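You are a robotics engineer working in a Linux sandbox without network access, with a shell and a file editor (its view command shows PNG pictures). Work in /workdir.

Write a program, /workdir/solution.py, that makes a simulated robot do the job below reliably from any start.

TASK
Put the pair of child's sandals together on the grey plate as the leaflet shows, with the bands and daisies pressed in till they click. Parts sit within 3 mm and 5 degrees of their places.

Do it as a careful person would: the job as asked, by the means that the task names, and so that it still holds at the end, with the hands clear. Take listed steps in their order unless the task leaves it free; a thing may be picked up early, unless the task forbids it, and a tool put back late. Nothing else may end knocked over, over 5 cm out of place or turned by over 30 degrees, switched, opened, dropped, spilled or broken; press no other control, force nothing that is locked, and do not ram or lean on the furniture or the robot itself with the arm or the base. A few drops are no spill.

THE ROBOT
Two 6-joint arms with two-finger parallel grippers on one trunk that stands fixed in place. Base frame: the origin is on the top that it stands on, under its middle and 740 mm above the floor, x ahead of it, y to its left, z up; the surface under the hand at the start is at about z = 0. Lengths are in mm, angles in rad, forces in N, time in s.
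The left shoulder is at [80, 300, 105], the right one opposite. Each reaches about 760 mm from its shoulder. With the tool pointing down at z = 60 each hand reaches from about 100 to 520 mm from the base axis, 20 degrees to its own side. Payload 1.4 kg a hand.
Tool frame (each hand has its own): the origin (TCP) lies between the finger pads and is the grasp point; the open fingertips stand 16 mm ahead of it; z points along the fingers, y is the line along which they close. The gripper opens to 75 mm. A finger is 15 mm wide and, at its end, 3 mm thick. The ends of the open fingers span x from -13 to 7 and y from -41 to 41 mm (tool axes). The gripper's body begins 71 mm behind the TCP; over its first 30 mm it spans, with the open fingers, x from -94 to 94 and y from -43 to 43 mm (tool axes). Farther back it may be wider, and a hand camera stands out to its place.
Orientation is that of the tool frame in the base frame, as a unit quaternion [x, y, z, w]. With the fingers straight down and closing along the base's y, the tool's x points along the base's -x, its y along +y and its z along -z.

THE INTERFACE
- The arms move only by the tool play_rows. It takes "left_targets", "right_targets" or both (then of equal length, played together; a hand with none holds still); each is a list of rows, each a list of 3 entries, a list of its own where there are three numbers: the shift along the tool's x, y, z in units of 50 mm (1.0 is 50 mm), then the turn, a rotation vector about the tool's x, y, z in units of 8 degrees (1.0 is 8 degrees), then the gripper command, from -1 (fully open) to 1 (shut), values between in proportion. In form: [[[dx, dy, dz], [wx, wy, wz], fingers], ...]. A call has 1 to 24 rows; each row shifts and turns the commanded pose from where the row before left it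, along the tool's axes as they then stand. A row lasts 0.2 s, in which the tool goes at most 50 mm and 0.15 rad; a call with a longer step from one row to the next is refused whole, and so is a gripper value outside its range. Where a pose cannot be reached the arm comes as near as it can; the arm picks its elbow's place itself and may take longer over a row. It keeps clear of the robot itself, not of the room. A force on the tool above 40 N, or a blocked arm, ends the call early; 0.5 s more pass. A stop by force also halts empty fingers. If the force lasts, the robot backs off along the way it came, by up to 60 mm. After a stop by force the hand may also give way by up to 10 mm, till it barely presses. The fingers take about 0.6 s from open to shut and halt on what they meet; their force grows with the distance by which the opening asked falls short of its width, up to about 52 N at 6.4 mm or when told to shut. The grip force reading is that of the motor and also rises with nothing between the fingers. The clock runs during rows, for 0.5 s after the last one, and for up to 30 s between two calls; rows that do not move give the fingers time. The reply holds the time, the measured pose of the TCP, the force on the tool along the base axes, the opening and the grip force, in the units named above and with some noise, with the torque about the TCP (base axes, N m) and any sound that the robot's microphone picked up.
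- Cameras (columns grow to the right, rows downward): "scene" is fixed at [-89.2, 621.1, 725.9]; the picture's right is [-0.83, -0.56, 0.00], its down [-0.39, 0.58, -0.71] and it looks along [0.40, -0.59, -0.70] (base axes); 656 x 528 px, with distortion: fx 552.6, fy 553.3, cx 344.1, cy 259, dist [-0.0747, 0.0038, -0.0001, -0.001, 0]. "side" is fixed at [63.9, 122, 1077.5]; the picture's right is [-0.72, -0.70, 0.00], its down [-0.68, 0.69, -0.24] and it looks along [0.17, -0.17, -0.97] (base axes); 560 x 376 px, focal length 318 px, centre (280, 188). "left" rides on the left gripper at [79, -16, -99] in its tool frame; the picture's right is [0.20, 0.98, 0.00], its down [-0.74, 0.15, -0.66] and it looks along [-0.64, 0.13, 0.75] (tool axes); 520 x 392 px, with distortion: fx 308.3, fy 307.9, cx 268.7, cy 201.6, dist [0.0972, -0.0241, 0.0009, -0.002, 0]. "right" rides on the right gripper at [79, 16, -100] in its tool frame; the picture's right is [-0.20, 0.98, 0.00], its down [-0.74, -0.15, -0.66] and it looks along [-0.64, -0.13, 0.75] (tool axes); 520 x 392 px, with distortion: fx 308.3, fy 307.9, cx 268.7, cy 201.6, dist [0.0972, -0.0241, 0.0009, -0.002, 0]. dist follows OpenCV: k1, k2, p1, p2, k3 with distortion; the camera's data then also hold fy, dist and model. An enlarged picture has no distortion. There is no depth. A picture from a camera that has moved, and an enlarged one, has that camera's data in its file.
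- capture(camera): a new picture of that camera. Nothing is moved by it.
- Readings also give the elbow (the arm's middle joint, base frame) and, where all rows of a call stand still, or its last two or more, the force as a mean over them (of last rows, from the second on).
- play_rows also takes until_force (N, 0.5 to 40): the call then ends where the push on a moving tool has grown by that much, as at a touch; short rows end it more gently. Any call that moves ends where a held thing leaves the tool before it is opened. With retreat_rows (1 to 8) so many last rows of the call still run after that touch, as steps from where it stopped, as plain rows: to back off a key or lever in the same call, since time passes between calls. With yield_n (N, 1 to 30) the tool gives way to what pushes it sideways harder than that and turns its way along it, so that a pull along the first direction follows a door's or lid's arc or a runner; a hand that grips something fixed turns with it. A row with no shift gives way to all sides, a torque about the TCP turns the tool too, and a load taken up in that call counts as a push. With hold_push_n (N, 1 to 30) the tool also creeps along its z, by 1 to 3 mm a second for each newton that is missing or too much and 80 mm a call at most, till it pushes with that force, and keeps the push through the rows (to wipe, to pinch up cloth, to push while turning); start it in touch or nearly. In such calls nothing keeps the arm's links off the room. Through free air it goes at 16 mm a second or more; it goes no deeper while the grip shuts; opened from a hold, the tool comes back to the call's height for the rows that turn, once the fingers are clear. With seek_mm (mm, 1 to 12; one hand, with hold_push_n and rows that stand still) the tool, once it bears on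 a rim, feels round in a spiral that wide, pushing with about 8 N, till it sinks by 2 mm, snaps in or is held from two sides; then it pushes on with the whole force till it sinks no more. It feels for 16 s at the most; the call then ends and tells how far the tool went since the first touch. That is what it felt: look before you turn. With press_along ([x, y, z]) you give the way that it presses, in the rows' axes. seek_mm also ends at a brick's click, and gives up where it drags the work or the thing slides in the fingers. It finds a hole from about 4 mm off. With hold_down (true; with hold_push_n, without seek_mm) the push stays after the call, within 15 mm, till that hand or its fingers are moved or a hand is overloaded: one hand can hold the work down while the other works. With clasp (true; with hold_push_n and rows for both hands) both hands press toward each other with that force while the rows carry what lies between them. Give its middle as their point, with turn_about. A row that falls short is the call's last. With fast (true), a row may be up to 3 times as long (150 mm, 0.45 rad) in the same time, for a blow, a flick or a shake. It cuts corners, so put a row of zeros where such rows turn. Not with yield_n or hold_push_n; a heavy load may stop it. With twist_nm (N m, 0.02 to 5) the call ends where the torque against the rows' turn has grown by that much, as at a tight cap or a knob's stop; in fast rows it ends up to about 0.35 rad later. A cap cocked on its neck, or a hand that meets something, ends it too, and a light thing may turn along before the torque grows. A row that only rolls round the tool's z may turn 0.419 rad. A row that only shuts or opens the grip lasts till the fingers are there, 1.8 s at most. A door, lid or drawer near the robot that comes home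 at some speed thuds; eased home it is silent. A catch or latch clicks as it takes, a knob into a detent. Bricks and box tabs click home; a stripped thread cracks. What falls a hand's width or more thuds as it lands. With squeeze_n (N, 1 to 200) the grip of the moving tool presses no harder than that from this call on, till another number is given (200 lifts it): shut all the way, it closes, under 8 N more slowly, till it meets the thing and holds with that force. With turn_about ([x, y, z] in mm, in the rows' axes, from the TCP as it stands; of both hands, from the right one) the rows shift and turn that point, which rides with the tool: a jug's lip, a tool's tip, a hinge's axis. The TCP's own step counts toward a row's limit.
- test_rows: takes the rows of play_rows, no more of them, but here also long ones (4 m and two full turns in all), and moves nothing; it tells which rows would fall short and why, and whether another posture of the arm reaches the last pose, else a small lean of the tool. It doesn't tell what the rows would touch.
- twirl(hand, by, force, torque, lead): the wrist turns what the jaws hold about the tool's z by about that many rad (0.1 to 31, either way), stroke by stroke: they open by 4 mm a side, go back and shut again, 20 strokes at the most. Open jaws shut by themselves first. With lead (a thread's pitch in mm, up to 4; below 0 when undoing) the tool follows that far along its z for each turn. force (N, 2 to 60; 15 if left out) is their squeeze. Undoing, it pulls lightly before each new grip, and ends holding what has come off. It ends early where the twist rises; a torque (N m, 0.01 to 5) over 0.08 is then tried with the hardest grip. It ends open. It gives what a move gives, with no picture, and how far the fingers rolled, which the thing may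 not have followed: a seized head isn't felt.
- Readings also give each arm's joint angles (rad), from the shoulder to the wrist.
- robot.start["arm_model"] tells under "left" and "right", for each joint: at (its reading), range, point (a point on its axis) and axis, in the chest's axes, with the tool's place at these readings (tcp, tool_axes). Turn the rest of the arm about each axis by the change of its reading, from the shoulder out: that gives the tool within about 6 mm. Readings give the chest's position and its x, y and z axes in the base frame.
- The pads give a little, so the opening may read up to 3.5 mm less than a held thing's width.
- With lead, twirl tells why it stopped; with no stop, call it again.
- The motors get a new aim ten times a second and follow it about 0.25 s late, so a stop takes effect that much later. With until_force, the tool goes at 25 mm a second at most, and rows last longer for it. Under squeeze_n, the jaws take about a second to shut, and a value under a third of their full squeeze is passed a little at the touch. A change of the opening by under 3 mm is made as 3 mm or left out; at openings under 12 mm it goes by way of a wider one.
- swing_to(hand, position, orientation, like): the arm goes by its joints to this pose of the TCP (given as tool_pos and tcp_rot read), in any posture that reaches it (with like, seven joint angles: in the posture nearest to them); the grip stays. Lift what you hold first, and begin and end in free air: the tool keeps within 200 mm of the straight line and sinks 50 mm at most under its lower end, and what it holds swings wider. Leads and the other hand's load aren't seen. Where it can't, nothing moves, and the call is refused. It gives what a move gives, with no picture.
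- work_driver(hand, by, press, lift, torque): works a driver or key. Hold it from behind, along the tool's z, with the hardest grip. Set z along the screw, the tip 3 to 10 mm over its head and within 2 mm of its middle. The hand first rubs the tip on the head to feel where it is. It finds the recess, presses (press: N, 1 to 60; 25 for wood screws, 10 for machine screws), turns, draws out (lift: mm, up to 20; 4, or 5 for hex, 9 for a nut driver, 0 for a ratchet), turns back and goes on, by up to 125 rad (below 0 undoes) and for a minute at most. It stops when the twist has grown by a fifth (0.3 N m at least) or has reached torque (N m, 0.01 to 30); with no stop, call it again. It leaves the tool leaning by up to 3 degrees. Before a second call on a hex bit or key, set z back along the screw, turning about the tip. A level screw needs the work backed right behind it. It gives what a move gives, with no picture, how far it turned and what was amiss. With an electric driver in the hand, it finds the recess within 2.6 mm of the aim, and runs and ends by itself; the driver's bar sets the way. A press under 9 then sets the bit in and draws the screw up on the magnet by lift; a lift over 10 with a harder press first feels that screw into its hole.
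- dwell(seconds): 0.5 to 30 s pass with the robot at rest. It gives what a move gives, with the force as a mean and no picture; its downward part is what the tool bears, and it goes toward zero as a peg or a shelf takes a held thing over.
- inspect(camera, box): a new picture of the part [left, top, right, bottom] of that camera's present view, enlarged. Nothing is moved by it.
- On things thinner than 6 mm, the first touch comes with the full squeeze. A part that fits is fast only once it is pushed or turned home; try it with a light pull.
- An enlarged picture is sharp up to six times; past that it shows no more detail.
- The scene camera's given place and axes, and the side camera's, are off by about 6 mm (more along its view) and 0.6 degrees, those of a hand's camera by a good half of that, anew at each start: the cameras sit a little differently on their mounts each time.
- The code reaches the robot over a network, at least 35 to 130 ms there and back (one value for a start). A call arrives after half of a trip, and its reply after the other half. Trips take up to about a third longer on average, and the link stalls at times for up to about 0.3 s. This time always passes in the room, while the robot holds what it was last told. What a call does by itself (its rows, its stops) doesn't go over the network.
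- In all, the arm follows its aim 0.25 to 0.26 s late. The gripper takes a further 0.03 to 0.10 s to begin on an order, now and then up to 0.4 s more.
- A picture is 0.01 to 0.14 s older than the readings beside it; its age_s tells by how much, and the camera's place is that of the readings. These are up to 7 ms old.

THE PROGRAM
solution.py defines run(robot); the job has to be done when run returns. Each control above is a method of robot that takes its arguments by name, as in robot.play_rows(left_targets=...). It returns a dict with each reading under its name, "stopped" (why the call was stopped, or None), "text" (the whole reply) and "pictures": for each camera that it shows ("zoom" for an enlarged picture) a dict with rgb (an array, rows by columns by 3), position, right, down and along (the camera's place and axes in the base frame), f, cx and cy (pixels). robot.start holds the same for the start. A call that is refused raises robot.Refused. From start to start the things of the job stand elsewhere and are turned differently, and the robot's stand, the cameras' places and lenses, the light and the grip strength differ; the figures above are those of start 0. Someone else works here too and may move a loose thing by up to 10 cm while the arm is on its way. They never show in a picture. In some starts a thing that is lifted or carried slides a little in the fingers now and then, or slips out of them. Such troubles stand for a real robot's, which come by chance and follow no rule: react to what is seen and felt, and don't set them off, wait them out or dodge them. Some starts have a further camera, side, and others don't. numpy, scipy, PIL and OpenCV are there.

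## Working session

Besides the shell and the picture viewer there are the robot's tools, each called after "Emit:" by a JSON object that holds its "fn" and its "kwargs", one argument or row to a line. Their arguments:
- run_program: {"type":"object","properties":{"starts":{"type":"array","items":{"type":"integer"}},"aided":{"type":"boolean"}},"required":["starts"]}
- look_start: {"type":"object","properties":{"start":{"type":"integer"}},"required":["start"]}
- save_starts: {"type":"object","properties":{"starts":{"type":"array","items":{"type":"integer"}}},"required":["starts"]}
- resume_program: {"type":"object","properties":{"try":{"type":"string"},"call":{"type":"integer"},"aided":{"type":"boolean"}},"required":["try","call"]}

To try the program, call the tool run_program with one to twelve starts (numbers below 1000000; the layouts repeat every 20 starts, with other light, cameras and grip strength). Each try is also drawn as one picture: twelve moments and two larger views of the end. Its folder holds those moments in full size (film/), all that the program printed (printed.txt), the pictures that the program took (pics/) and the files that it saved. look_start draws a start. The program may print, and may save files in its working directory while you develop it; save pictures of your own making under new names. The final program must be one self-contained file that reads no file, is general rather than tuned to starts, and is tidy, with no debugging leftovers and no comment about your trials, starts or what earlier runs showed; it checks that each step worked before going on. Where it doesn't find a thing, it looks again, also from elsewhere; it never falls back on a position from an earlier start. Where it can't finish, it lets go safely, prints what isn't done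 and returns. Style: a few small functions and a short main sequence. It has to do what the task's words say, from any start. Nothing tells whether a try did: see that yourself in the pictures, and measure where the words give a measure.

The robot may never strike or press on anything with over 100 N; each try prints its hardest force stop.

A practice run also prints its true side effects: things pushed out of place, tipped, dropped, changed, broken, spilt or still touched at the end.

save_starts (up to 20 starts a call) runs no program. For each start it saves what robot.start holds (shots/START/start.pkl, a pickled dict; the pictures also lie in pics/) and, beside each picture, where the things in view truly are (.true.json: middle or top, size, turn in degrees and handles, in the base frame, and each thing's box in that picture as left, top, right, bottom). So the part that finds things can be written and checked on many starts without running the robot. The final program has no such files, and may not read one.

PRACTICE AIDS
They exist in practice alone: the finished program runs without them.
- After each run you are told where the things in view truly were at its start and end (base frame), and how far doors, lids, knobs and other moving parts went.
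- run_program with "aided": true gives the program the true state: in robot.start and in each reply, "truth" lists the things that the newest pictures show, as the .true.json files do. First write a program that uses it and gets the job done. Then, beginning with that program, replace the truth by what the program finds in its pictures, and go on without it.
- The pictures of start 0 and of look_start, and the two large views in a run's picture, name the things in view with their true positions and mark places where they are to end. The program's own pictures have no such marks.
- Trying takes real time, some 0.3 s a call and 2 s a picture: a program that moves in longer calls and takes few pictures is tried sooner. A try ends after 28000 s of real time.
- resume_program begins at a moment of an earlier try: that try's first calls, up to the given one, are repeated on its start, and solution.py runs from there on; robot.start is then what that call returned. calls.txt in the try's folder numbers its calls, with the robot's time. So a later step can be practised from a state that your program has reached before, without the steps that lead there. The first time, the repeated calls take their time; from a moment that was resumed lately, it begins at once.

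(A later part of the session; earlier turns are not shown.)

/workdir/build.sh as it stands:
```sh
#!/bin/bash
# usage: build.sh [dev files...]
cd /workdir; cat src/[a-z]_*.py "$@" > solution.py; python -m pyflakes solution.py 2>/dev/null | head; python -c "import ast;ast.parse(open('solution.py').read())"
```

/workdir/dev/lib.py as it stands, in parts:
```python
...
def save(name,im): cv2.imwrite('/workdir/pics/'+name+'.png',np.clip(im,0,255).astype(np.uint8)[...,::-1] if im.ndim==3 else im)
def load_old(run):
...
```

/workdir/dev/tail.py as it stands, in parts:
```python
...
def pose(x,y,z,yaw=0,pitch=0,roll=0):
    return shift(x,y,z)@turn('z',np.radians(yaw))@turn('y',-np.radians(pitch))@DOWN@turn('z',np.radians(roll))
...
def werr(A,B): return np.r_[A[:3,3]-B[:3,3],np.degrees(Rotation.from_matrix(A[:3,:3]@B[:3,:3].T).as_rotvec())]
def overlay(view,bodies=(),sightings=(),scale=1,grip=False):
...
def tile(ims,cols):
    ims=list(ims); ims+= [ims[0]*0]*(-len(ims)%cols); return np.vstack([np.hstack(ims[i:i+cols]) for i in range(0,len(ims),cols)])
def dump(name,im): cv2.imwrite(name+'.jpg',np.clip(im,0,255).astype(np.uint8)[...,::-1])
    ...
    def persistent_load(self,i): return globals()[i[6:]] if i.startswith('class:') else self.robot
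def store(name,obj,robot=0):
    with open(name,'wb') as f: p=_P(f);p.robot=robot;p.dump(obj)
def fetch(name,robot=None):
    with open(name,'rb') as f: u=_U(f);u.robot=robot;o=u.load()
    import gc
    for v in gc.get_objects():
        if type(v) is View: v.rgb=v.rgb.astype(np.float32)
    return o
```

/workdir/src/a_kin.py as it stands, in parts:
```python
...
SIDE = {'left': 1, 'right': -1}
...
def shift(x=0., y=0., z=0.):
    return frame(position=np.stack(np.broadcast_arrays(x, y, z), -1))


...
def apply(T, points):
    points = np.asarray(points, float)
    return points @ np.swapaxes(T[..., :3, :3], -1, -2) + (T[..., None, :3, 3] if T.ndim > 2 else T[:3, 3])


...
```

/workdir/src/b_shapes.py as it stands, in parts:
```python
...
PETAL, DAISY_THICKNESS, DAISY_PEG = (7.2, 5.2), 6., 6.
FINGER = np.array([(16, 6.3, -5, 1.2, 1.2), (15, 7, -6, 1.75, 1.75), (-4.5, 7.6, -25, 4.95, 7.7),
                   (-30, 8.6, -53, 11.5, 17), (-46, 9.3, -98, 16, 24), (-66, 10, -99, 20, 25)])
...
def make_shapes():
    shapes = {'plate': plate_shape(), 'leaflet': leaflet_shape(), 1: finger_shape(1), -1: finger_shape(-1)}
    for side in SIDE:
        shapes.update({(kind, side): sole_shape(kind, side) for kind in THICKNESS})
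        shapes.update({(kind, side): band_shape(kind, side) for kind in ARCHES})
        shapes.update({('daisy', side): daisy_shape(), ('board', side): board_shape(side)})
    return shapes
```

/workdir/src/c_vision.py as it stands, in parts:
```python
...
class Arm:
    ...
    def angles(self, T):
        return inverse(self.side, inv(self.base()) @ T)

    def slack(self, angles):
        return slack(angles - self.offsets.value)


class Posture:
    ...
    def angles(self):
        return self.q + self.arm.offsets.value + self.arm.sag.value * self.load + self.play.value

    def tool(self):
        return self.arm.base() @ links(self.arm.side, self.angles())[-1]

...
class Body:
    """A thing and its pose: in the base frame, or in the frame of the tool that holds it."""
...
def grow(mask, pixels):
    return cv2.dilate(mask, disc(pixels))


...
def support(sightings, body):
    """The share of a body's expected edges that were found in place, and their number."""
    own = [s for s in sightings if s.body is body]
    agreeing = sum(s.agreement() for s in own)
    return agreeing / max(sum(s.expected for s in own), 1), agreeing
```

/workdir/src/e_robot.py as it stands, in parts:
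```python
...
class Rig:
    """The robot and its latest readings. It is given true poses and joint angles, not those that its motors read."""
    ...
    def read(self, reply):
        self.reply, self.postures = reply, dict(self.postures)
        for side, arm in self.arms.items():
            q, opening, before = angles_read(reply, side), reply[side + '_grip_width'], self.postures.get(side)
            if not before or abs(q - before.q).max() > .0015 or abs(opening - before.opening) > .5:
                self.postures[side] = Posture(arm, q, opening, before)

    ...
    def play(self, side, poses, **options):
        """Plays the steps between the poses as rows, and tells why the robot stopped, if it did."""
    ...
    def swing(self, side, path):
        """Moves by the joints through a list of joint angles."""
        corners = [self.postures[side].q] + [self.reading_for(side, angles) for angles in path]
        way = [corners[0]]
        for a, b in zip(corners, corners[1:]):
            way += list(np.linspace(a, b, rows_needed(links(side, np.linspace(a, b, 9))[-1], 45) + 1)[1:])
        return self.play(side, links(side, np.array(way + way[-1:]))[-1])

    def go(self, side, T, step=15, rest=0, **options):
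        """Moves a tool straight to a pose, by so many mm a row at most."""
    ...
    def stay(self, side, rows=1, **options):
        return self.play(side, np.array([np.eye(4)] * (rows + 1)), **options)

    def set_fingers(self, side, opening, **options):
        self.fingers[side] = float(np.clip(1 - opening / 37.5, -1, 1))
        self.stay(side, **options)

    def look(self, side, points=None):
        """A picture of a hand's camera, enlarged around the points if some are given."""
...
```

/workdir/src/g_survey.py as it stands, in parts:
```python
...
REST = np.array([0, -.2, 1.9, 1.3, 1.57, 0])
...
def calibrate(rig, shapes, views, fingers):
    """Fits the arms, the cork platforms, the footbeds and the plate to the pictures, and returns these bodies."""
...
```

Emit:
{"fn": "run_program", "kwargs": {
  "starts": [1,2,4,5,7,9,10,12,14,16,17,0],
  "aided": true
}}

```text
start 1: the program ran to its end; ended at 79 s after 63 calls; force stops 0; side effects: none; picture: runs/011_start1/film.png
truly, at the start (base frame, mm): sandal assembly plate middle [287.0, 30.0, 8.0], turned -86.0 degrees; left sandal tread middle [273.0, 207.0, 29.0], turned 0.0 degrees; left cork platform middle [273.0, 307.0, 23.0], turned 0.0 degrees; left footbed middle [273.0, 407.0, 19.0], turned 0.0 degrees; right sandal tread middle [273.0, -157.0, 29.0], turned 0.0 degrees; right cork platform middle [273.0, -257.0, 23.0], turned 0.0 degrees; right footbed middle [273.0, -357.0, 19.0], turned 0.0 degrees; instep band middle [457.0, 396.0, 19.0], turned -76.0 degrees; middle band middle [451.0, 203.0, 32.0], turned 0.0 degrees; left toe band middle [515.0, 290.0, 8.0], turned 169.0 degrees; daisy stud middle [423.0, 291.0, 15.0], turned 108.0 degrees; instep band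 middle [440.0, -454.0, 8.0], turned 74.0 degrees; middle band middle [451.0, -153.0, 32.0], turned 0.0 degrees; right toe band middle [451.0, -263.0, 31.0], turned 0.0 degrees; daisy stud middle [408.0, -157.0, 15.0], turned 69.0 degrees; left sandal parts board middle [315.0, 308.0, 11.0], turned -90.0 degrees
truly, at the end (base frame, mm): sandal assembly plate middle [287.0, 30.0, 8.0], turned -86.0 degrees; left sandal tread middle [273.0, 207.0, 29.0], turned 0.0 degrees; left cork platform middle [273.0, 307.0, 23.0], turned 0.0 degrees; left footbed middle [273.0, 407.0, 19.0], turned 0.0 degrees; right sandal tread middle [273.0, -157.0, 29.0], turned 0.0 degrees; right cork platform middle [273.0, -257.0, 23.0], turned 0.0 degrees; right footbed middle [273.0, -357.0, 19.0], turned 0.0 degrees; instep band middle [457.0, 396.0, 19.0], turned -76.0 degrees; middle band middle [451.0, 203.0, 32.0], turned 0.0 degrees; left toe band middle [515.0, 290.0, 8.0], turned 169.0 degrees; daisy stud middle [423.0, 291.0, 15.0], turned 108.0 degrees; instep band middle [440.0, -454.0, 8.0], turned 74.0 degrees; middle band middle [451.0, -153.0, 32.0], turned 0.0 degrees; right toe band middle [451.0, -263.0, 31.0], turned 0.0 degrees; daisy stud middle [408.0, -157.0, 15.0], turned 69.0 degrees; left sandal parts board middle [315.0, 308.0, 11.0], turned -90.0 degrees

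start 2: the program ran to its end; ended at 79 s after 63 calls; force stops 0; side effects: none; picture: runs/011_start2/film.png
truly, at the start (base frame, mm): sandal assembly plate middle [252.0, 9.0, 8.0], turned -89.0 degrees; left sandal tread middle [255.0, 208.0, 29.0], turned -3.0 degrees; left cork platform middle [260.0, 308.0, 23.0], turned -3.0 degrees; left footbed middle [265.0, 408.0, 19.0], turned -3.0 degrees; right sandal tread middle [316.0, -103.0, 28.0], turned 7.0 degrees; right cork platform middle [273.0, -257.0, 23.0], turned 0.0 degrees; right footbed middle [273.0, -357.0, 19.0], turned 0.0 degrees; instep band middle [452.0, 440.0, 14.0], turned -135.0 degrees; middle band middle [494.0, 277.0, 8.0], turned -147.0 degrees; left toe band middle [438.0, 305.0, 31.0], turned -3.0 degrees; daisy stud middle [419.0, 392.0, 15.0], turned 42.0 degrees; instep band middle [503.0, -331.0, 9.0], turned -171.0 degrees; middle band middle [494.0, -439.0, 8.0], turned -53.0 degrees; right toe band middle [451.0, -263.0, 31.0], turned 0.0 degrees; daisy stud middle [409.0, -235.0, 15.0], turned 159.0 degrees; left sandal parts board middle [302.0, 307.0, 11.0], turned -93.0 degrees
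truly, at the end (base frame, mm): sandal assembly plate middle [252.0, 9.0, 8.0], turned -89.0 degrees; left sandal tread middle [255.0, 208.0, 29.0], turned -3.0 degrees; left cork platform middle [260.0, 308.0, 23.0], turned -3.0 degrees; left footbed middle [265.0, 408.0, 19.0], turned -3.0 degrees; right sandal tread middle [316.0, -103.0, 28.0], turned 7.0 degrees; right cork platform middle [273.0, -257.0, 23.0], turned 0.0 degrees; right footbed middle [273.0, -357.0, 19.0], turned 0.0 degrees; instep band middle [452.0, 440.0, 14.0], turned -135.0 degrees; middle band middle [494.0, 277.0, 8.0], turned -147.0 degrees; left toe band middle [438.0, 305.0, 31.0], turned -3.0 degrees; daisy stud middle [419.0, 392.0, 15.0], turned 42.0 degrees; instep band middle [503.0, -331.0, 9.0], turned -171.0 degrees; middle band middle [494.0, -439.0, 8.0], turned -53.0 degrees; right toe band middle [451.0, -263.0, 31.0], turned 0.0 degrees; daisy stud middle [409.0, -235.0, 15.0], turned 159.0 degrees; left sandal parts board middle [302.0, 307.0, 11.0], turned -93.0 degrees

start 4: the program ran to its end; ended at 81 s after 63 calls; force stops 0; side effects: none; picture: runs/011_start4/film.png
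truly, at the start (base frame, mm): sandal assembly plate middle [280.0, -25.0, 8.0], turned -90.0 degrees; left sandal tread middle [205.0, 102.0, 25.0], turned 149.0 degrees; left cork platform middle [273.0, 251.0, 23.0], turned 0.0 degrees; left footbed middle [274.0, 351.0, 19.0], turned 0.0 degrees; right sandal tread middle [304.0, -161.0, 26.0], turned 173.0 degrees; right cork platform middle [273.0, -307.0, 23.0], turned 0.0 degrees; right footbed middle [273.0, -407.0, 19.0], turned 0.0 degrees; instep band middle [480.0, 411.0, 8.0], turned 42.0 degrees; middle band middle [451.0, 145.0, 32.0], turned 0.0 degrees; left toe band middle [451.0, 255.0, 31.0], turned 0.0 degrees; daisy stud middle [388.0, 167.0, 15.0], turned 93.0 degrees; instep band middle [451.0, -418.0, 40.0], turned 0.0 degrees; middle band middle [451.0, -203.0, 32.0], turned 0.0 degrees; right toe band middle [412.0, -328.0, 16.0], turned -64.0 degrees; daisy stud middle [409.0, -443.0, 15.0], turned -144.0 degrees; right sandal parts board middle [315.0, -308.0, 11.0], turned -90.0 degrees
truly, at the end (base frame, mm): sandal assembly plate middle [280.0, -25.0, 8.0], turned -90.0 degrees; left sandal tread middle [205.0, 102.0, 25.0], turned 149.0 degrees; left cork platform middle [273.0, 251.0, 23.0], turned 0.0 degrees; left footbed middle [274.0, 351.0, 19.0], turned 0.0 degrees; right sandal tread middle [304.0, -161.0, 26.0], turned 173.0 degrees; right cork platform middle [273.0, -307.0, 23.0], turned 0.0 degrees; right footbed middle [273.0, -407.0, 19.0], turned 0.0 degrees; instep band middle [480.0, 411.0, 8.0], turned 42.0 degrees; middle band middle [451.0, 145.0, 32.0], turned 0.0 degrees; left toe band middle [451.0, 255.0, 31.0], turned 0.0 degrees; daisy stud middle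 [388.0, 167.0, 15.0], turned 93.0 degrees; instep band middle [451.0, -418.0, 40.0], turned 0.0 degrees; middle band middle [451.0, -203.0, 32.0], turned 0.0 degrees; right toe band middle [412.0, -328.0, 16.0], turned -64.0 degrees; daisy stud middle [409.0, -443.0, 15.0], turned -144.0 degrees; right sandal parts board middle [315.0, -308.0, 11.0], turned -90.0 degrees

start 5: the program ran to its end; ended at 81 s after 63 calls; force stops 0; side effects: none; picture: runs/011_start5/film.png
truly, at the start (base frame, mm): sandal assembly plate middle [267.0, -71.0, 8.0], turned -89.0 degrees; left sandal tread middle [188.0, 54.0, 25.0], turned 35.0 degrees; left cork platform middle [257.0, 211.0, 23.0], turned 1.0 degrees; left footbed middle [256.0, 311.0, 19.0], turned 1.0 degrees; right sandal tread middle [296.0, -215.0, 25.0], turned 7.0 degrees; right cork platform middle [274.0, -365.0, 23.0], turned 1.0 degrees; right footbed middle [275.0, -465.0, 19.0], turned 1.0 degrees; instep band middle [407.0, 365.0, 13.0], turned -132.0 degrees; middle band middle [436.0, 109.0, 32.0], turned 1.0 degrees; left toe band middle [545.0, 198.0, 8.0], turned 82.0 degrees; daisy stud middle [348.0, 69.0, 15.0], turned -19.0 degrees; instep band middle [463.0, -466.0, 20.0], turned -19.0 degrees; middle band middle [450.0, -258.0, 32.0], turned 1.0 degrees; right toe band middle [453.0, -415.0, 15.0], turned -40.0 degrees; daisy stud middle [394.0, -294.0, 15.0], turned 7.0 degrees; right sandal parts board middle [316.0, -365.0, 11.0], turned -89.0 degrees
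truly, at the end (base frame, mm): sandal assembly plate middle [267.0, -71.0, 8.0], turned -89.0 degrees; left sandal tread middle [188.0, 54.0, 25.0], turned 35.0 degrees; left cork platform middle [257.0, 211.0, 23.0], turned 1.0 degrees; left footbed middle [256.0, 311.0, 19.0], turned 1.0 degrees; right sandal tread middle [296.0, -215.0, 25.0], turned 7.0 degrees; right cork platform middle [274.0, -365.0, 23.0], turned 1.0 degrees; right footbed middle [275.0, -465.0, 19.0], turned 1.0 degrees; instep band middle [407.0, 365.0, 13.0], turned -132.0 degrees; middle band middle [436.0, 109.0, 32.0], turned 1.0 degrees; left toe band middle [545.0, 198.0, 8.0], turned 82.0 degrees; daisy stud middle [348.0, 69.0, 15.0], turned -19.0 degrees; instep band middle [463.0, -466.0, 20.0], turned -19.0 degrees; middle band middle [450.0, -258.0, 32.0], turned 1.0 degrees; right toe band middle [453.0, -415.0, 15.0], turned -40.0 degrees; daisy stud middle [394.0, -294.0, 15.0], turned 7.0 degrees; right sandal parts board middle [316.0, -365.0, 11.0], turned -89.0 degrees

start 7: the program ran to its end; ended at 78 s after 63 calls; force stops 0; side effects: none; picture: runs/011_start7/film.png
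truly, at the start (base frame, mm): sandal assembly plate middle [303.0, 61.0, 8.0], turned -90.0 degrees; left sandal tread middle [323.0, 257.0, 29.0], turned 0.0 degrees; left cork platform middle [323.0, 357.0, 23.0], turned 0.0 degrees; left footbed middle [323.0, 457.0, 19.0], turned 0.0 degrees; right sandal tread middle [238.0, -68.0, 24.0], turned -16.0 degrees; right cork platform middle [313.0, -216.0, 23.0], turned 1.0 degrees; right footbed middle [315.0, -316.0, 19.0], turned 1.0 degrees; instep band middle [578.0, 465.0, 8.0], turned 160.0 degrees; middle band middle [467.0, 203.0, 13.0], turned -50.0 degrees; left toe band middle [585.0, 358.0, 8.0], turned 26.0 degrees; daisy stud middle [453.0, 384.0, 15.0], turned 178.0 degrees; instep band middle [493.0, -322.0, 40.0], turned 1.0 degrees; middle band middle [488.0, -107.0, 32.0], turned 1.0 degrees; right toe band middle [491.0, -217.0, 31.0], turned 1.0 degrees; daisy stud middle [446.0, -231.0, 15.0], turned 105.0 degrees; left sandal parts board middle [365.0, 358.0, 11.0], turned -90.0 degrees
truly, at the end (base frame, mm): sandal assembly plate middle [303.0, 61.0, 8.0], turned -90.0 degrees; left sandal tread middle [323.0, 257.0, 29.0], turned 0.0 degrees; left cork platform middle [323.0, 357.0, 23.0], turned 0.0 degrees; left footbed middle [323.0, 457.0, 19.0], turned 0.0 degrees; right sandal tread middle [238.0, -68.0, 24.0], turned -16.0 degrees; right cork platform middle [313.0, -216.0, 23.0], turned 1.0 degrees; right footbed middle [315.0, -316.0, 19.0], turned 1.0 degrees; instep band middle [578.0, 465.0, 8.0], turned 160.0 degrees; middle band middle [467.0, 203.0, 13.0], turned -50.0 degrees; left toe band middle [585.0, 358.0, 8.0], turned 26.0 degrees; daisy stud middle [453.0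, 384.0, 15.0], turned 178.0 degrees; instep band middle [493.0, -322.0, 40.0], turned 1.0 degrees; middle band middle [488.0, -107.0, 32.0], turned 1.0 degrees; right toe band middle [491.0, -217.0, 31.0], turned 1.0 degrees; daisy stud middle [446.0, -231.0, 15.0], turned 105.0 degrees; left sandal parts board middle [365.0, 358.0, 11.0], turned -90.0 degrees

start 9: the program ran to its end; ended at 78 s after 63 calls; force stops 0; side effects: none; picture: runs/011_start9/film.png
truly, at the start (base frame, mm): sandal assembly plate middle [264.0, 24.0, 8.0], turned -96.0 degrees; left sandal tread middle [273.0, 207.0, 29.0], turned 0.0 degrees; left cork platform middle [273.0, 307.0, 23.0], turned 0.0 degrees; left footbed middle [273.0, 407.0, 19.0], turned 0.0 degrees; right sandal tread middle [179.0, -113.0, 21.0], turned -155.0 degrees; right cork platform middle [260.0, -272.0, 23.0], turned 3.0 degrees; right footbed middle [264.0, -372.0, 19.0], turned 3.0 degrees; instep band middle [513.0, 432.0, 8.0], turned -23.0 degrees; middle band middle [443.0, 257.0, 30.0], turned -95.0 degrees; left toe band middle [495.0, 335.0, 8.0], turned 78.0 degrees; daisy stud middle [429.0, 138.0, 12.0], turned 177.0 degrees; instep band middle [442.0, -375.0, 40.0], turned 3.0 degrees; middle band middle [433.0, -160.0, 32.0], turned 3.0 degrees; right toe band middle [438.0, -270.0, 31.0], turned 3.0 degrees; daisy stud middle [386.0, -180.0, 15.0], turned -80.0 degrees; left sandal parts board middle [315.0, 308.0, 11.0], turned -90.0 degrees
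truly, at the end (base frame, mm): sandal assembly plate middle [264.0, 24.0, 8.0], turned -96.0 degrees; left sandal tread middle [273.0, 207.0, 29.0], turned 0.0 degrees; left cork platform middle [273.0, 307.0, 23.0], turned 0.0 degrees; left footbed middle [273.0, 407.0, 19.0], turned 0.0 degrees; right sandal tread middle [179.0, -113.0, 21.0], turned -155.0 degrees; right cork platform middle [260.0, -272.0, 23.0], turned 3.0 degrees; right footbed middle [264.0, -372.0, 19.0], turned 3.0 degrees; instep band middle [513.0, 432.0, 8.0], turned -23.0 degrees; middle band middle [443.0, 257.0, 30.0], turned -95.0 degrees; left toe band middle [495.0, 335.0, 8.0], turned 78.0 degrees; daisy stud middle [429.0, 138.0, 12.0], turned 177.0 degrees; instep band middle [442.0, -375.0, 40.0], turned 3.0 degrees; middle band middle [433.0, -160.0, 32.0], turned 3.0 degrees; right toe band middle [438.0, -270.0, 31.0], turned 3.0 degrees; daisy stud middle [386.0, -180.0, 15.0], turned -80.0 degrees; left sandal parts board middle [315.0, 308.0, 11.0], turned -90.0 degrees

start 10: the program ran to its end; ended at 78 s after 63 calls; force stops 0; side effects: none; picture: runs/011_start10/film.png
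truly, at the start (base frame, mm): sandal assembly plate middle [330.0, -75.0, 8.0], turned -90.0 degrees; left sandal tread middle [275.0, 54.0, 26.0], turned 42.0 degrees; left cork platform middle [323.0, 207.0, 23.0], turned 0.0 degrees; left footbed middle [323.0, 307.0, 19.0], turned 0.0 degrees; right sandal tread middle [269.0, -236.0, 26.0], turned -179.0 degrees; right cork platform middle [317.0, -365.0, 23.0], turned 3.0 degrees; right footbed middle [322.0, -465.0, 19.0], turned 3.0 degrees; instep band middle [478.0, 372.0, 13.0], turned -114.0 degrees; middle band middle [501.0, 103.0, 32.0], turned 0.0 degrees; left toe band middle [546.0, 220.0, 25.0], turned 86.0 degrees; daisy stud middle [462.0, 93.0, 15.0], turned -29.0 degrees; instep band middle [553.0, -469.0, 8.0], turned -166.0 degrees; middle band middle [490.0, -252.0, 32.0], turned 3.0 degrees; right toe band middle [495.0, -362.0, 31.0], turned 3.0 degrees; daisy stud middle [453.0, -300.0, 17.0], turned -92.0 degrees; right sandal parts board middle [359.0, -363.0, 11.0], turned -87.0 degrees
truly, at the end (base frame, mm): sandal assembly plate middle [330.0, -75.0, 8.0], turned -90.0 degrees; left sandal tread middle [275.0, 54.0, 26.0], turned 42.0 degrees; left cork platform middle [323.0, 207.0, 23.0], turned 0.0 degrees; left footbed middle [323.0, 307.0, 19.0], turned 0.0 degrees; right sandal tread middle [269.0, -236.0, 26.0], turned -179.0 degrees; right cork platform middle [317.0, -365.0, 23.0], turned 3.0 degrees; right footbed middle [322.0, -465.0, 19.0], turned 3.0 degrees; instep band middle [478.0, 372.0, 13.0], turned -114.0 degrees; middle band middle [501.0, 103.0, 32.0], turned 0.0 degrees; left toe band middle [546.0, 220.0, 25.0], turned 86.0 degrees; daisy stud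 middle [462.0, 93.0, 15.0], turned -29.0 degrees; instep band middle [553.0, -469.0, 8.0], turned -166.0 degrees; middle band middle [490.0, -252.0, 32.0], turned 3.0 degrees; right toe band middle [495.0, -362.0, 31.0], turned 3.0 degrees; daisy stud middle [453.0, -300.0, 17.0], turned -92.0 degrees; right sandal parts board middle [359.0, -363.0, 11.0], turned -87.0 degrees

start 12: the program ran to its end; ended at 78 s after 63 calls; force stops 0; side effects: none; picture: runs/011_start12/film.png
truly, at the start (base frame, mm): sandal assembly plate middle [329.0, -65.0, 8.0], turned -93.0 degrees; left sandal tread middle [322.0, 49.0, 25.0], turned 159.0 degrees; left cork platform middle [323.0, 207.0, 23.0], turned 0.0 degrees; left footbed middle [323.0, 307.0, 19.0], turned 0.0 degrees; right sandal tread middle [323.0, -261.0, 29.0], turned -2.0 degrees; right cork platform middle [320.0, -361.0, 23.0], turned -2.0 degrees; right footbed middle [317.0, -461.0, 19.0], turned -2.0 degrees; instep band middle [500.0, 353.0, 13.0], turned -154.0 degrees; middle band middle [501.0, 103.0, 32.0], turned 0.0 degrees; left toe band middle [501.0, 213.0, 31.0], turned 0.0 degrees; daisy stud middle [450.0, 158.0, 21.0], turned -90.0 degrees; instep band middle [535.0, -446.0, 13.0], turned -12.0 degrees; middle band middle [501.0, -262.0, 32.0], turned -2.0 degrees; right toe band middle [498.0, -372.0, 31.0], turned -2.0 degrees; daisy stud middle [464.0, -238.0, 15.0], turned 91.0 degrees; right sandal parts board middle [362.0, -363.0, 11.0], turned -92.0 degrees
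truly, at the end (base frame, mm): sandal assembly plate middle [329.0, -65.0, 8.0], turned -93.0 degrees; left sandal tread middle [322.0, 49.0, 25.0], turned 159.0 degrees; left cork platform middle [323.0, 207.0, 23.0], turned 0.0 degrees; left footbed middle [323.0, 307.0, 19.0], turned 0.0 degrees; right sandal tread middle [323.0, -261.0, 29.0], turned -2.0 degrees; right cork platform middle [320.0, -361.0, 23.0], turned -2.0 degrees; right footbed middle [317.0, -461.0, 19.0], turned -2.0 degrees; instep band middle [500.0, 353.0, 13.0], turned -154.0 degrees; middle band middle [501.0, 103.0, 32.0], turned 0.0 degrees; left toe band middle [501.0, 213.0, 31.0], turned 0.0 degrees; daisy stud middle [450.0, 158.0, 21.0], turned -90.0 degrees; instep band middle [535.0, -446.0, 13.0], turned -12.0 degrees; middle band middle [501.0, -262.0, 32.0], turned -2.0 degrees; right toe band middle [498.0, -372.0, 31.0], turned -2.0 degrees; daisy stud middle [464.0, -238.0, 15.0], turned 91.0 degrees; right sandal parts board middle [362.0, -363.0, 11.0], turned -92.0 degrees

start 14: the program ran to its end; ended at 78 s after 63 calls; force stops 0; side effects: none; picture: runs/011_start14/film.png
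truly, at the start (base frame, mm): sandal assembly plate middle [257.0, 34.0, 8.0], turned -94.0 degrees; left sandal tread middle [208.0, 158.0, 25.0], turned -163.0 degrees; left cork platform middle [273.0, 307.0, 23.0], turned 0.0 degrees; left footbed middle [273.0, 407.0, 19.0], turned 0.0 degrees; right sandal tread middle [222.0, -133.0, 25.0], turned -22.0 degrees; right cork platform middle [256.0, -272.0, 23.0], turned -1.0 degrees; right footbed middle [255.0, -372.0, 19.0], turned -1.0 degrees; instep band middle [451.0, 418.0, 40.0], turned 0.0 degrees; middle band middle [435.0, 113.0, 8.0], turned 17.0 degrees; left toe band middle [489.0, 341.0, 21.0], turned 180.0 degrees; daisy stud middle [422.0, 311.0, 15.0], turned -135.0 degrees; instep band middle [455.0, -385.0, 21.0], turned 179.0 degrees; middle band middle [435.0, -170.0, 32.0], turned -1.0 degrees; right toe band middle [434.0, -279.0, 31.0], turned -1.0 degrees; daisy stud middle [383.0, -184.0, 15.0], turned 53.0 degrees; left sandal parts board middle [315.0, 308.0, 11.0], turned -90.0 degrees
truly, at the end (base frame, mm): sandal assembly plate middle [257.0, 34.0, 8.0], turned -94.0 degrees; left sandal tread middle [208.0, 158.0, 25.0], turned -163.0 degrees; left cork platform middle [273.0, 307.0, 23.0], turned 0.0 degrees; left footbed middle [273.0, 407.0, 19.0], turned 0.0 degrees; right sandal tread middle [222.0, -133.0, 25.0], turned -22.0 degrees; right cork platform middle [256.0, -272.0, 23.0], turned -1.0 degrees; right footbed middle [255.0, -372.0, 19.0], turned -1.0 degrees; instep band middle [451.0, 418.0, 40.0], turned 0.0 degrees; middle band middle [435.0, 113.0, 8.0], turned 17.0 degrees; left toe band middle [489.0, 341.0, 21.0], turned 180.0 degrees; daisy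 stud middle [422.0, 311.0, 15.0], turned -135.0 degrees; instep band middle [455.0, -385.0, 21.0], turned 179.0 degrees; middle band middle [435.0, -170.0, 32.0], turned -1.0 degrees; right toe band middle [434.0, -279.0, 31.0], turned -1.0 degrees; daisy stud middle [383.0, -184.0, 15.0], turned 53.0 degrees; right sandal parts board middle [298.0, -273.0, 11.0], turned -91.0 degrees

start 16: the program ran to its end; ended at 77 s after 63 calls; force stops 0; side effects: none; picture: runs/011_start16/film.png
truly, at the start (base frame, mm): sandal assembly plate middle [280.0, 75.0, 8.0], turned -90.0 degrees; left sandal tread middle [273.0, 257.0, 29.0], turned 0.0 degrees; left cork platform middle [273.0, 357.0, 23.0], turned 0.0 degrees; left footbed middle [273.0, 457.0, 19.0], turned 0.0 degrees; right sandal tread middle [196.0, -82.0, 26.0], turned -172.0 degrees; right cork platform middle [273.0, -207.0, 23.0], turned 0.0 degrees; right footbed middle [273.0, -307.0, 19.0], turned 0.0 degrees; instep band middle [431.0, 548.0, 8.0], turned 102.0 degrees; middle band middle [437.0, 231.0, 16.0], turned 83.0 degrees; left toe band middle [487.0, 351.0, 9.0], turned -104.0 degrees; daisy stud middle [411.0, 362.0, 15.0], turned -34.0 degrees; instep band middle [446.0, -359.0, 20.0], turned 74.0 degrees; middle band middle [451.0, -103.0, 32.0], turned 0.0 degrees; right toe band middle [465.0, -242.0, 22.0], turned -19.0 degrees; daisy stud middle [355.0, -81.0, 15.0], turned -132.0 degrees; left sandal parts board middle [315.0, 358.0, 11.0], turned -90.0 degrees
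truly, at the end (base frame, mm): sandal assembly plate middle [280.0, 75.0, 8.0], turned -90.0 degrees; left sandal tread middle [273.0, 257.0, 29.0], turned 0.0 degrees; left cork platform middle [273.0, 357.0, 23.0], turned 0.0 degrees; left footbed middle [273.0, 457.0, 19.0], turned 0.0 degrees; right sandal tread middle [196.0, -82.0, 26.0], turned -172.0 degrees; right cork platform middle [273.0, -207.0, 23.0], turned 0.0 degrees; right footbed middle [273.0, -307.0, 19.0], turned 0.0 degrees; instep band middle [431.0, 548.0, 8.0], turned 102.0 degrees; middle band middle [437.0, 231.0, 16.0], turned 83.0 degrees; left toe band middle [487.0, 351.0, 9.0], turned -104.0 degrees; daisy stud middle [411.0, 362.0, 15.0], turned -34.0 degrees; instep band middle [446.0, -359.0, 20.0], turned 74.0 degrees; middle band middle [451.0, -103.0, 32.0], turned 0.0 degrees; right toe band middle [465.0, -242.0, 22.0], turned -19.0 degrees; daisy stud middle [355.0, -81.0, 15.0], turned -132.0 degrees; left sandal parts board middle [315.0, 358.0, 11.0], turned -90.0 degrees

start 17: the program ran to its end; ended at 82 s after 63 calls; force stops 0; side effects: none; picture: runs/011_start17/film.png
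truly, at the start (base frame, mm): sandal assembly plate middle [259.0, 124.0, 8.0], turned -82.0 degrees; left sandal tread middle [273.0, 307.0, 29.0], turned 0.0 degrees; left cork platform middle [273.0, 407.0, 23.0], turned 0.0 degrees; left footbed middle [273.0, 507.0, 19.0], turned 0.0 degrees; right sandal tread middle [246.0, -39.0, 29.0], turned 15.0 degrees; right cork platform middle [273.0, -157.0, 23.0], turned 0.0 degrees; right footbed middle [273.0, -257.0, 19.0], turned 0.0 degrees; instep band middle [536.0, 444.0, 17.0], turned -69.0 degrees; middle band middle [451.0, 303.0, 32.0], turned 0.0 degrees; left toe band middle [541.0, 425.0, 8.0], turned -69.0 degrees; daisy stud middle [400.0, 358.0, 21.0], turned -90.0 degrees; instep band middle [470.0, -336.0, 8.0], turned -62.0 degrees; middle band middle [451.0, -53.0, 32.0], turned 0.0 degrees; right toe band middle [440.0, -206.0, 16.0], turned -174.0 degrees; daisy stud middle [424.0, -144.0, 14.0], turned 53.0 degrees; duster middle [214.0, 655.0, 19.0], its own corners [[283.0, 700.0, 1.0], [262.0, 626.0, 18.0], [124.0, 604.0, 1.0], [127.0, 686.0, 11.0]], 24% lying open
truly, at the end (base frame, mm): sandal assembly plate middle [259.0, 124.0, 8.0], turned -82.0 degrees; left sandal tread middle [273.0, 307.0, 29.0], turned 0.0 degrees; left cork platform middle [273.0, 407.0, 23.0], turned 0.0 degrees; left footbed middle [273.0, 507.0, 19.0], turned 0.0 degrees; right sandal tread middle [246.0, -39.0, 29.0], turned 15.0 degrees; right cork platform middle [273.0, -157.0, 23.0], turned 0.0 degrees; right footbed middle [273.0, -257.0, 19.0], turned 0.0 degrees; instep band middle [536.0, 444.0, 17.0], turned -69.0 degrees; middle band middle [451.0, 303.0, 32.0], turned 0.0 degrees;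 left toe band middle [541.0, 425.0, 8.0], turned -69.0 degrees; daisy stud middle [400.0, 358.0, 21.0], turned -90.0 degrees; instep band middle [470.0, -336.0, 8.0], turned -62.0 degrees; middle band middle [451.0, -53.0, 32.0], turned 0.0 degrees; right toe band middle [440.0, -206.0, 16.0], turned -174.0 degrees; daisy stud middle [424.0, -144.0, 14.0], turned 53.0 degrees; left sandal parts board middle [315.0, 408.0, 11.0], turned -90.0 degrees

start 0: the program ran to its end; ended at 78 s after 63 calls; force stops 0; side effects: none; picture: runs/011_start0/film.png
truly, at the start (base frame, mm): sandal assembly plate middle [310.0, -40.0, 8.0], turned -90.0 degrees; left sandal tread middle [277.0, 95.0, 25.0], turned 23.0 degrees; left cork platform middle [301.0, 240.0, 23.0], turned 5.0 degrees; left footbed middle [293.0, 340.0, 19.0], turned 5.0 degrees; right sandal tread middle [285.0, -170.0, 29.0], turned 142.0 degrees; right cork platform middle [303.0, -322.0, 23.0], turned 0.0 degrees; right footbed middle [303.0, -422.0, 19.0], turned 0.0 degrees; instep band middle [553.0, 379.0, 8.0], turned -93.0 degrees; middle band middle [487.0, 151.0, 32.0], turned 5.0 degrees; left toe band middle [585.0, 272.0, 8.0], turned 119.0 degrees; daisy stud middle [434.0, 274.0, 15.0], turned -36.0 degrees; instep band middle [485.0, -379.0, 19.0], turned -74.0 degrees; middle band middle [481.0, -218.0, 32.0], turned 0.0 degrees; right toe band middle [563.0, -312.0, 8.0], turned 92.0 degrees; daisy stud middle [439.0, -245.0, 15.0], turned -131.0 degrees; right sandal parts board middle [345.0, -323.0, 11.0], turned -90.0 degrees
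truly, at the end (base frame, mm): sandal assembly plate middle [310.0, -40.0, 8.0], turned -90.0 degrees; left sandal tread middle [277.0, 95.0, 25.0], turned 23.0 degrees; left cork platform middle [301.0, 240.0, 23.0], turned 5.0 degrees; left footbed middle [293.0, 340.0, 19.0], turned 5.0 degrees; right sandal tread middle [285.0, -170.0, 29.0], turned 142.0 degrees; right cork platform middle [303.0, -322.0, 23.0], turned 0.0 degrees; right footbed middle [303.0, -422.0, 19.0], turned 0.0 degrees; instep band middle [553.0, 379.0, 8.0], turned -93.0 degrees; middle band middle [487.0, 151.0, 32.0], turned 5.0 degrees; left toe band middle [585.0, 272.0, 8.0], turned 119.0 degrees; daisy stud middle [434.0, 274.0, 15.0], turned -36.0 degrees; instep band middle [485.0, -379.0, 19.0], turned -74.0 degrees; middle band middle [481.0, -218.0, 32.0], turned 0.0 degrees; right toe band middle [563.0, -312.0, 8.0], turned 92.0 degrees; daisy stud middle [439.0, -245.0, 15.0], turned -131.0 degrees; right sandal parts board middle [345.0, -323.0, 11.0], turned -90.0 degrees
```

```bash
cd /workdir/dev; cat > v2.py <<'E'
from lib import *
shapes=make_shapes()
NEW=(0,1,2,4,5,7,9,10,12,14,16,17);OLD=(3,8,11,13,15,18,19)
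def truths(st):
    import json
    T={}
    for f in glob.glob(f'/workdir/shots/{st}/pics/*.true.json'):
        j=json.load(open(f))
        for t in (j['things'] if isinstance(j,dict) else j):
            if 'centre' in t: T[t['name'],tuple(t['centre'])]=t
    return list(T.values())
def raw(st):
    if st in NEW:
        rig,views,fingers,_,_=fetch(f'/workdir/runs/011_start{st}/raw.pkl')
        for v,b,c in fingers: b.shape=shapes[int(np.sign(b.pose.T[1,3]))]
        return rig,views,fingers
    arms,views,start=load_old(f'008_start{st}')
    rig=Rig.__new__(Rig);rig.arms=arms;rig.postures=views[-1].postures
    for h in SIDE:
        c=np.array([np.median(v.rgb[250:330,240:300],(0,1)) for v in views if v.side==h and v.tag=='survey'])
        for v in views:
            if v.side==h: v.rgb*=np.median(c[:,1:2]/c,0).astype(np.float32)
    fingers=[]
    for v in views:
        if v.tag=='open':
            for sg in (1,-1):
                b=Body('finger',v.side,shapes[sg],shift(y=sg*.507*v.postures[v.side].opening));b.holder=v.side;fingers.append((v,b,1-grow(v.blind,3)))
    return rig,[v for v in views if v.tag=='survey'],fingers
if __name__=='__main__':
    ims=[]
    for st in [int(a) for a in sys.argv[1:]] or NEW+OLD:
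        rig,views,fingers=raw(st)
        bodies,S=calibrate(rig,shapes,views,fingers)
        tr=truths(st);out=[]
        for b in bodies:
            x=[x for x in tr if b.kind in x['name'] and (b.side or '') in x['name']]
            out.append(b.pose.T[:2,3]-x[0]['centre'][:2] if x else [np.nan]*2)
        print(st,len(bodies),np.nanmean(out,0),np.nanstd(out,0),np.round([support(S,b)[0] for b in bodies],2),'fing',np.round([support(S,b)[0] for v,b,c in fingers],1))
        store(f'/tmp/cal{st}.pkl',(rig,views,bodies))
        if len(ims)<12: ims+=[overlay(v,[b for w,b,c in fingers if w is v],S) for v,_,_ in fingers[::6]]
    save('m',cv2.resize(tile(ims,4),None,fx=.8,fy=.8,interpolation=cv2.INTER_AREA))
E
time python v2.py
```

```text
0 5 [-3.38  4.65] [0.55 0.87] [0.91 1.   0.9  1.   0.84] fing [0.9 0.4 0.9 0.6 0.8 0.8 0.6 0.9 0.6 0.9 0.9 0.9]
1 5 [9.39 1.68] [2.39 0.56] [1.   0.99 1.   0.96 0.96] fing [0.9 0.5 0.9 0.5 0.8 0.4 0.5 1.  0.7 0.9 0.8 0.4]
2 5 [-7.33 -1.1 ] [0.69 0.64] [0.98 0.98 0.99 1.   0.86] fing [0.9 0.4 0.9 0.5 0.8 0.8 0.4 0.8 0.6 0.9 0.8 0.5]
4 5 [0.44 2.31] [1.68 1.  ] [1.   0.74 1.   0.96 0.84] fing [0.9 0.4 0.9 0.6 0.7 0.8 0.4 0.8 0.5 0.7 0.9 0.7]
5 5 [-6.86 -0.94] [0.96 1.06] [0.98 0.88 1.   0.99 0.9 ] fing [0.8 0.4 0.6 0.5 0.8 0.7 0.4 0.9 0.6 0.9 0.9 0.7]
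7 5 [-8.31  2.99] [1.21 0.85] [0.87 1.   1.   0.98 0.92] fing [0.9 0.4 0.8 0.7 0.7 0.9 0.4 0.9 0.6 0.8 0.9 0.8]
9 5 [-4.17  1.81] [1.95 0.53] [0.94 0.93 0.95 0.98 0.91] fing [0.9 0.4 0.8 0.5 0.8 0.7 0.5 0.9 0.6 0.9 0.8 0.6]
10 5 [-2.39  2.34] [1.66 0.99] [0.97 0.99 0.97 1.   0.86] fing [0.9 0.4 0.7 0.6 0.8 0.9 0.4 0.9 0.7 0.8 0.9 0.7]
12 5 [-8.52  2.7 ] [1.77 0.75] [0.97 0.97 1.   0.97 0.77] fing [0.9 0.5 0.8 0.6 0.7 0.9 0.4 0.9 0.7 0.9 0.9 0.7]
14 5 [-11.65  -1.05] [0.59 0.83] [1.   1.   0.98 0.98 0.9 ] fing [0.9 0.5 0.9 0.6 0.9 0.9 0.4 0.9 0.5 0.9 0.8 0.8]
16 5 [-0.37  1.81] [1.21 0.52] [0.89 1.   0.97 1.   0.94] fing [0.8 0.4 0.9 0.6 0.9 0.8 0.3 0.9 0.5 0.5 0.9 0.6]
17 5 [-8.67 -2.29] [0.34 0.58] [0.97 0.96 1.   0.97 0.93] fing [0.9 0.4 0.9 0.7 0.9 0.5 0.4 0.8 0.5 0.9 0.7 0.7]
3 5 [-7.82  3.12] [2.09 0.87] [0.98 1.   0.98 0.98 0.89] fing [0.6 0.8 0.9 0.4]
8 5 [6.28 1.14] [1.39 0.56] [1.   0.84 0.96 0.94 0.97] fing [0.7 0.9 0.9 0.7]
11 5 [-13.49  -0.39] [0.9  0.68] [0.94 0.98 0.99 1.   0.95] fing [0.9 0.9 0.8 0.7]
13 5 [-7.75  0.31] [1.45 0.84] [1.   1.   0.97 0.98 0.95] fing [0.9 0.9 0.8 0.9]
15 5 [ 1.58 -4.84] [3.34 1.09] [0.98 0.96 0.96 1.   0.93] fing [0.9 0.3 0.9 0.7]
18 5 [2.02 0.38] [0.73 0.85] [1.   0.77 0.92 1.   0.93] fing [0.9 0.7 0.9 0.8]
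19 5 [ 5.95 -1.28] [0.13 0.56] [1.   0.96 0.98 0.7  0.93] fing [0.9 0.7 0.9 0.9]
real	2m35.454s
user	2m32.565s
sys	0m6.311s
```

View /workdir/pics/m.png

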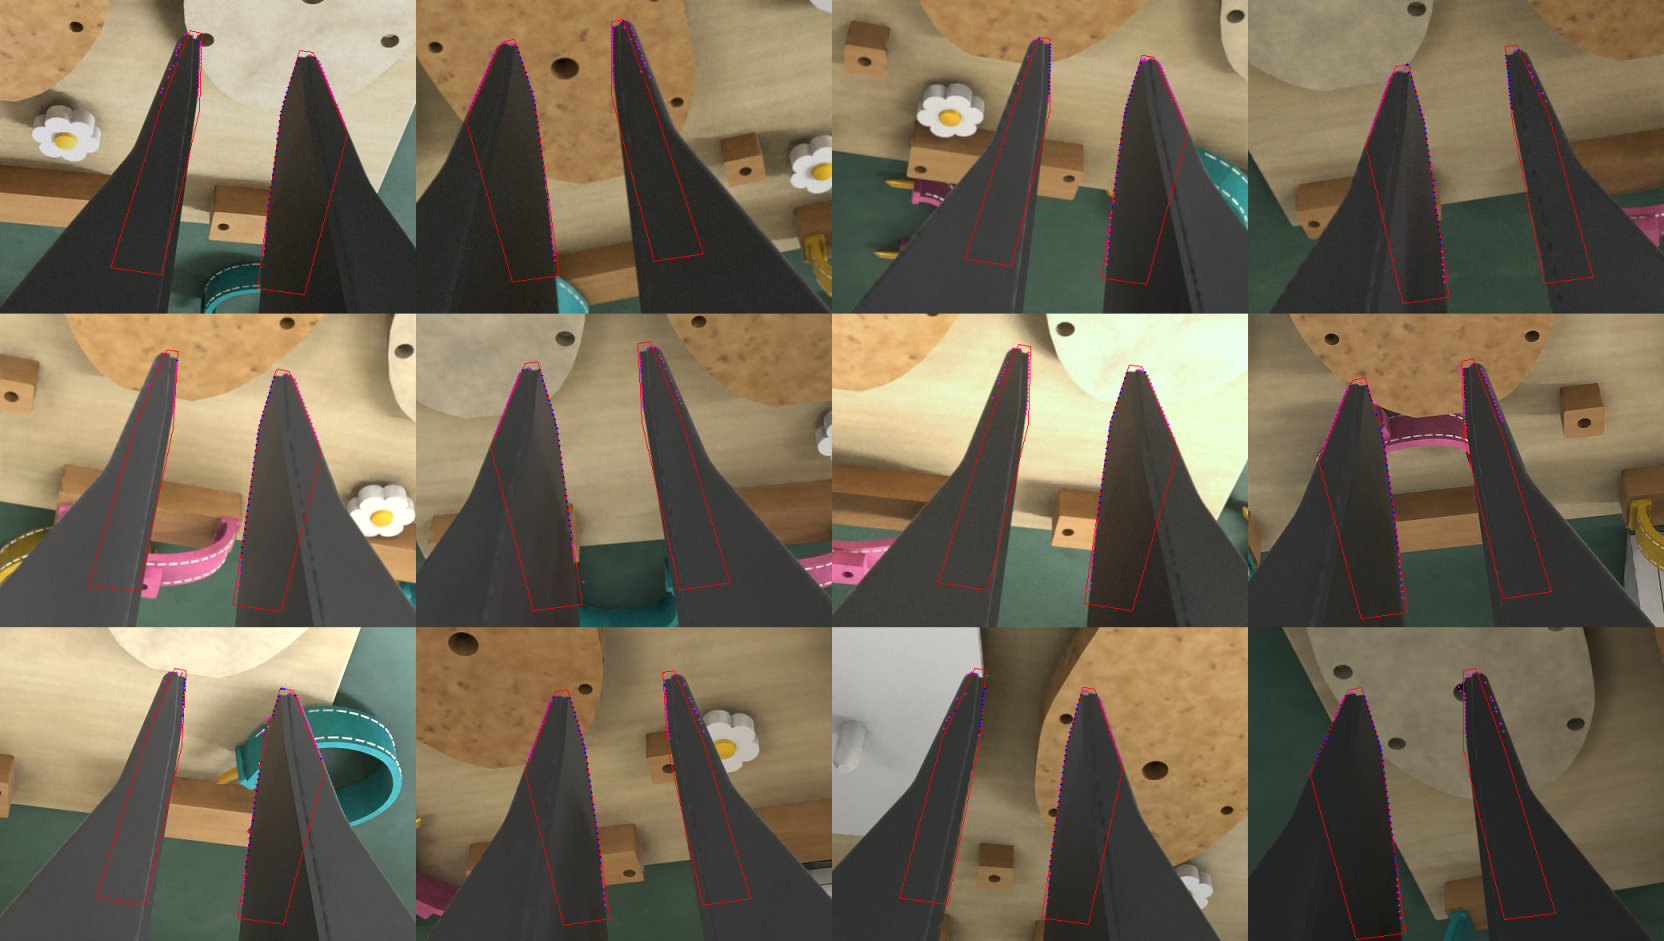

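```bash
cd /workdir; sed -i 's/FINGER = np.array(\[(16, 6.3, -5, 1.2, 1.2), (15, 7, -6, 1.75, 1.75)/FINGER = np.array([(16, 5, -4.5, 1.3, 1.3), (14.5, 6.6, -6.5, 2.1, 2.1)/' src/b_shapes.py
cat > dev/e3.py <<'E'
def run(robot):
    rig,views,bodies=fetch('/tmp/cal0.pkl',robot);rig.robot=robot;rig.read(robot.start)
    h='left';rig.fingers[h]=1
    def show(tag,T=None):
        r=rig.reply;print(tag,rig.tool(h)[:3,3] if T is None else werr(rig.tool(h),T),r[h+'_ft_force'],r.get(h+'_mean force'),r['stopped'] or '',r['clock'])
    cork=[b for b in bodies if b.kind=='cork' and b.side=='left'][0]
    p=apply(cork.pose.T,(20,0,14))
    for T in (pose(250,60,120,-20,20),pose(p[0],p[1],70,0)):
        rig.swing(h,[rig.arms[h].angles(T)]);show('swing',T)
        for i in range(4): rig.go(h,T);show(' servo',T)
    rig.go(h,pose(p[0],p[1],40),step=3,until_force=3);show('touch (cork top 30 -> tcp 46)');print(rig.reply['text'][:300])
    rig.stay(h,3);show('stay')
    for i in range(5):
        rig.play(h,np.array([np.eye(4),shift(z=2),shift(z=2),shift(z=2)]));show('push')
    for i in range(4):
        rig.play(h,np.array([np.eye(4),shift(z=-4),shift(z=-4),shift(z=-4)]));show('back')
    rig.stay(h,8,hold_push_n=15);show('hold15');print(rig.reply['text'][:300])
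    rig.stay(h,3);show('stay')
    rig.play(h,np.array([np.eye(4),shift(z=-10),shift(z=-10),shift(z=-10)]));show('back10')
    rig.go(h,pose(p[0],p[1],100))
    for s in SIDE: rig.set_fingers(s,30)
    def arrange(L,R,name,ds):
        for s,T in (('left',L),('right',R)): print(name,s,rig.arms[s].angles(T),rig.arms[s].slack(rig.arms[s].angles(T)))
        rig.swing('left',[REST]);rig.swing('left',[rig.arms['left'].angles(L)]);rig.go('left',L)
        rig.swing('right',[rig.arms['right'].angles(R@shift(z=-70))])
        for d in ds:
            T=R@shift(z=-d);rig.go('right',T,step=8)
            r=rig.reply;print(d,werr(rig.tool('right'),T),werr(rig.tool('left'),L)[:3],r['right_ft_force'],r['stopped'],r['text'][:120] if 'short' in r['text'] or 'clear' in r['text'] else '')
        dump(name,np.hstack([overlay(rig.look(s),grip=True) for s in SIDE]+[cv2.resize(robot.inspect(camera='scene',box=[220,60,480,260])['pictures']['zoom']['rgb'],(520,392))]))
        rig.go('right',R@shift(z=-70));rig.swing('right',[REST])
    arrange(pose(330,0,170,-70,80,0),pose(330,0,170,70,80,90),'face',(50,35,25,15,5))
    arrange(pose(330,10,170,-45,80,0),pose(330,-10,170,45,80,0)@shift(x=30),'right',(50,35,25,15,5))
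E
./build.sh dev/tail.py dev/e3.py
```

```text
(no output)
```

Emit:
{"fn": "resume_program", "kwargs": {
  "try": "runs/011_start0",
  "call": 61
}}

```text
start 0: the program crashed; ended at 78 s after 0 calls; force stops 0; side effects: none; picture: runs/012_start0/film.png
truly, at the start (base frame, mm): sandal assembly plate middle [310.0, -40.0, 8.0], turned -90.0 degrees; left sandal tread middle [277.0, 95.0, 25.0], turned 23.0 degrees; left cork platform middle [301.0, 240.0, 23.0], turned 5.0 degrees; left footbed middle [293.0, 340.0, 19.0], turned 5.0 degrees; right sandal tread middle [285.0, -170.0, 29.0], turned 142.0 degrees; right cork platform middle [303.0, -322.0, 23.0], turned 0.0 degrees; right footbed middle [303.0, -422.0, 19.0], turned 0.0 degrees; instep band middle [553.0, 379.0, 8.0], turned -93.0 degrees; middle band middle [487.0, 151.0, 32.0], turned 5.0 degrees; left toe band middle [585.0, 272.0, 8.0], turned 119.0 degrees; daisy stud middle [434.0, 274.0, 15.0], turned -36.0 degrees; instep band middle [485.0, -379.0, 19.0], turned -74.0 degrees; middle band middle [481.0, -218.0, 32.0], turned 0.0 degrees; right toe band middle [563.0, -312.0, 8.0], turned 92.0 degrees; daisy stud middle [439.0, -245.0, 15.0], turned -131.0 degrees; right sandal parts board middle [345.0, -323.0, 11.0], turned -90.0 degrees
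truly, at the end (base frame, mm): sandal assembly plate middle [310.0, -40.0, 8.0], turned -90.0 degrees; left sandal tread middle [277.0, 95.0, 25.0], turned 23.0 degrees; left cork platform middle [301.0, 240.0, 23.0], turned 5.0 degrees; left footbed middle [293.0, 340.0, 19.0], turned 5.0 degrees; right sandal tread middle [285.0, -170.0, 29.0], turned 142.0 degrees; right cork platform middle [303.0, -322.0, 23.0], turned 0.0 degrees; right footbed middle [303.0, -422.0, 19.0], turned 0.0 degrees; instep band middle [553.0, 379.0, 8.0], turned -93.0 degrees; middle band middle [487.0, 151.0, 32.0], turned 5.0 degrees; left toe band middle [585.0, 272.0, 8.0], turned 119.0 degrees; daisy stud middle [434.0, 274.0, 15.0], turned -36.0 degrees; instep band middle [485.0, -379.0, 19.0], turned -74.0 degrees; middle band middle [481.0, -218.0, 32.0], turned 0.0 degrees; right toe band middle [563.0, -312.0, 8.0], turned 92.0 degrees; daisy stud middle [439.0, -245.0, 15.0], turned -131.0 degrees; right sandal parts board middle [345.0, -323.0, 11.0], turned -90.0 degrees
Traceback (most recent call last):
  File "solution.py", line 1056, in run
    rig,views,bodies=fetch('/tmp/cal0.pkl',robot);rig.robot=robot;rig.read(robot.start)
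                     ~~~~~^^^^^^^^^^^^^^^^^^^^^^^
  File "solution.py", line 1050, in fetch
    with open(name,'rb') as f: u=_U(f);u.robot=robot;o=u.load()
                                                       ~~~~~~^^
TypeError: 'Robot' object cannot be interpreted as an integer
```

```bash
cd /workdir; sed -i "s/def store(name,obj,robot=0):/def store(name,obj,robot=object()):/" dev/tail.py; sed -i "s#fetch('/tmp/cal0.pkl',robot)#fetch('/tmp/cal0.pkl',0)#" dev/e3.py; ./build.sh dev/tail.py dev/e3.py
```

```text
(no output)
```

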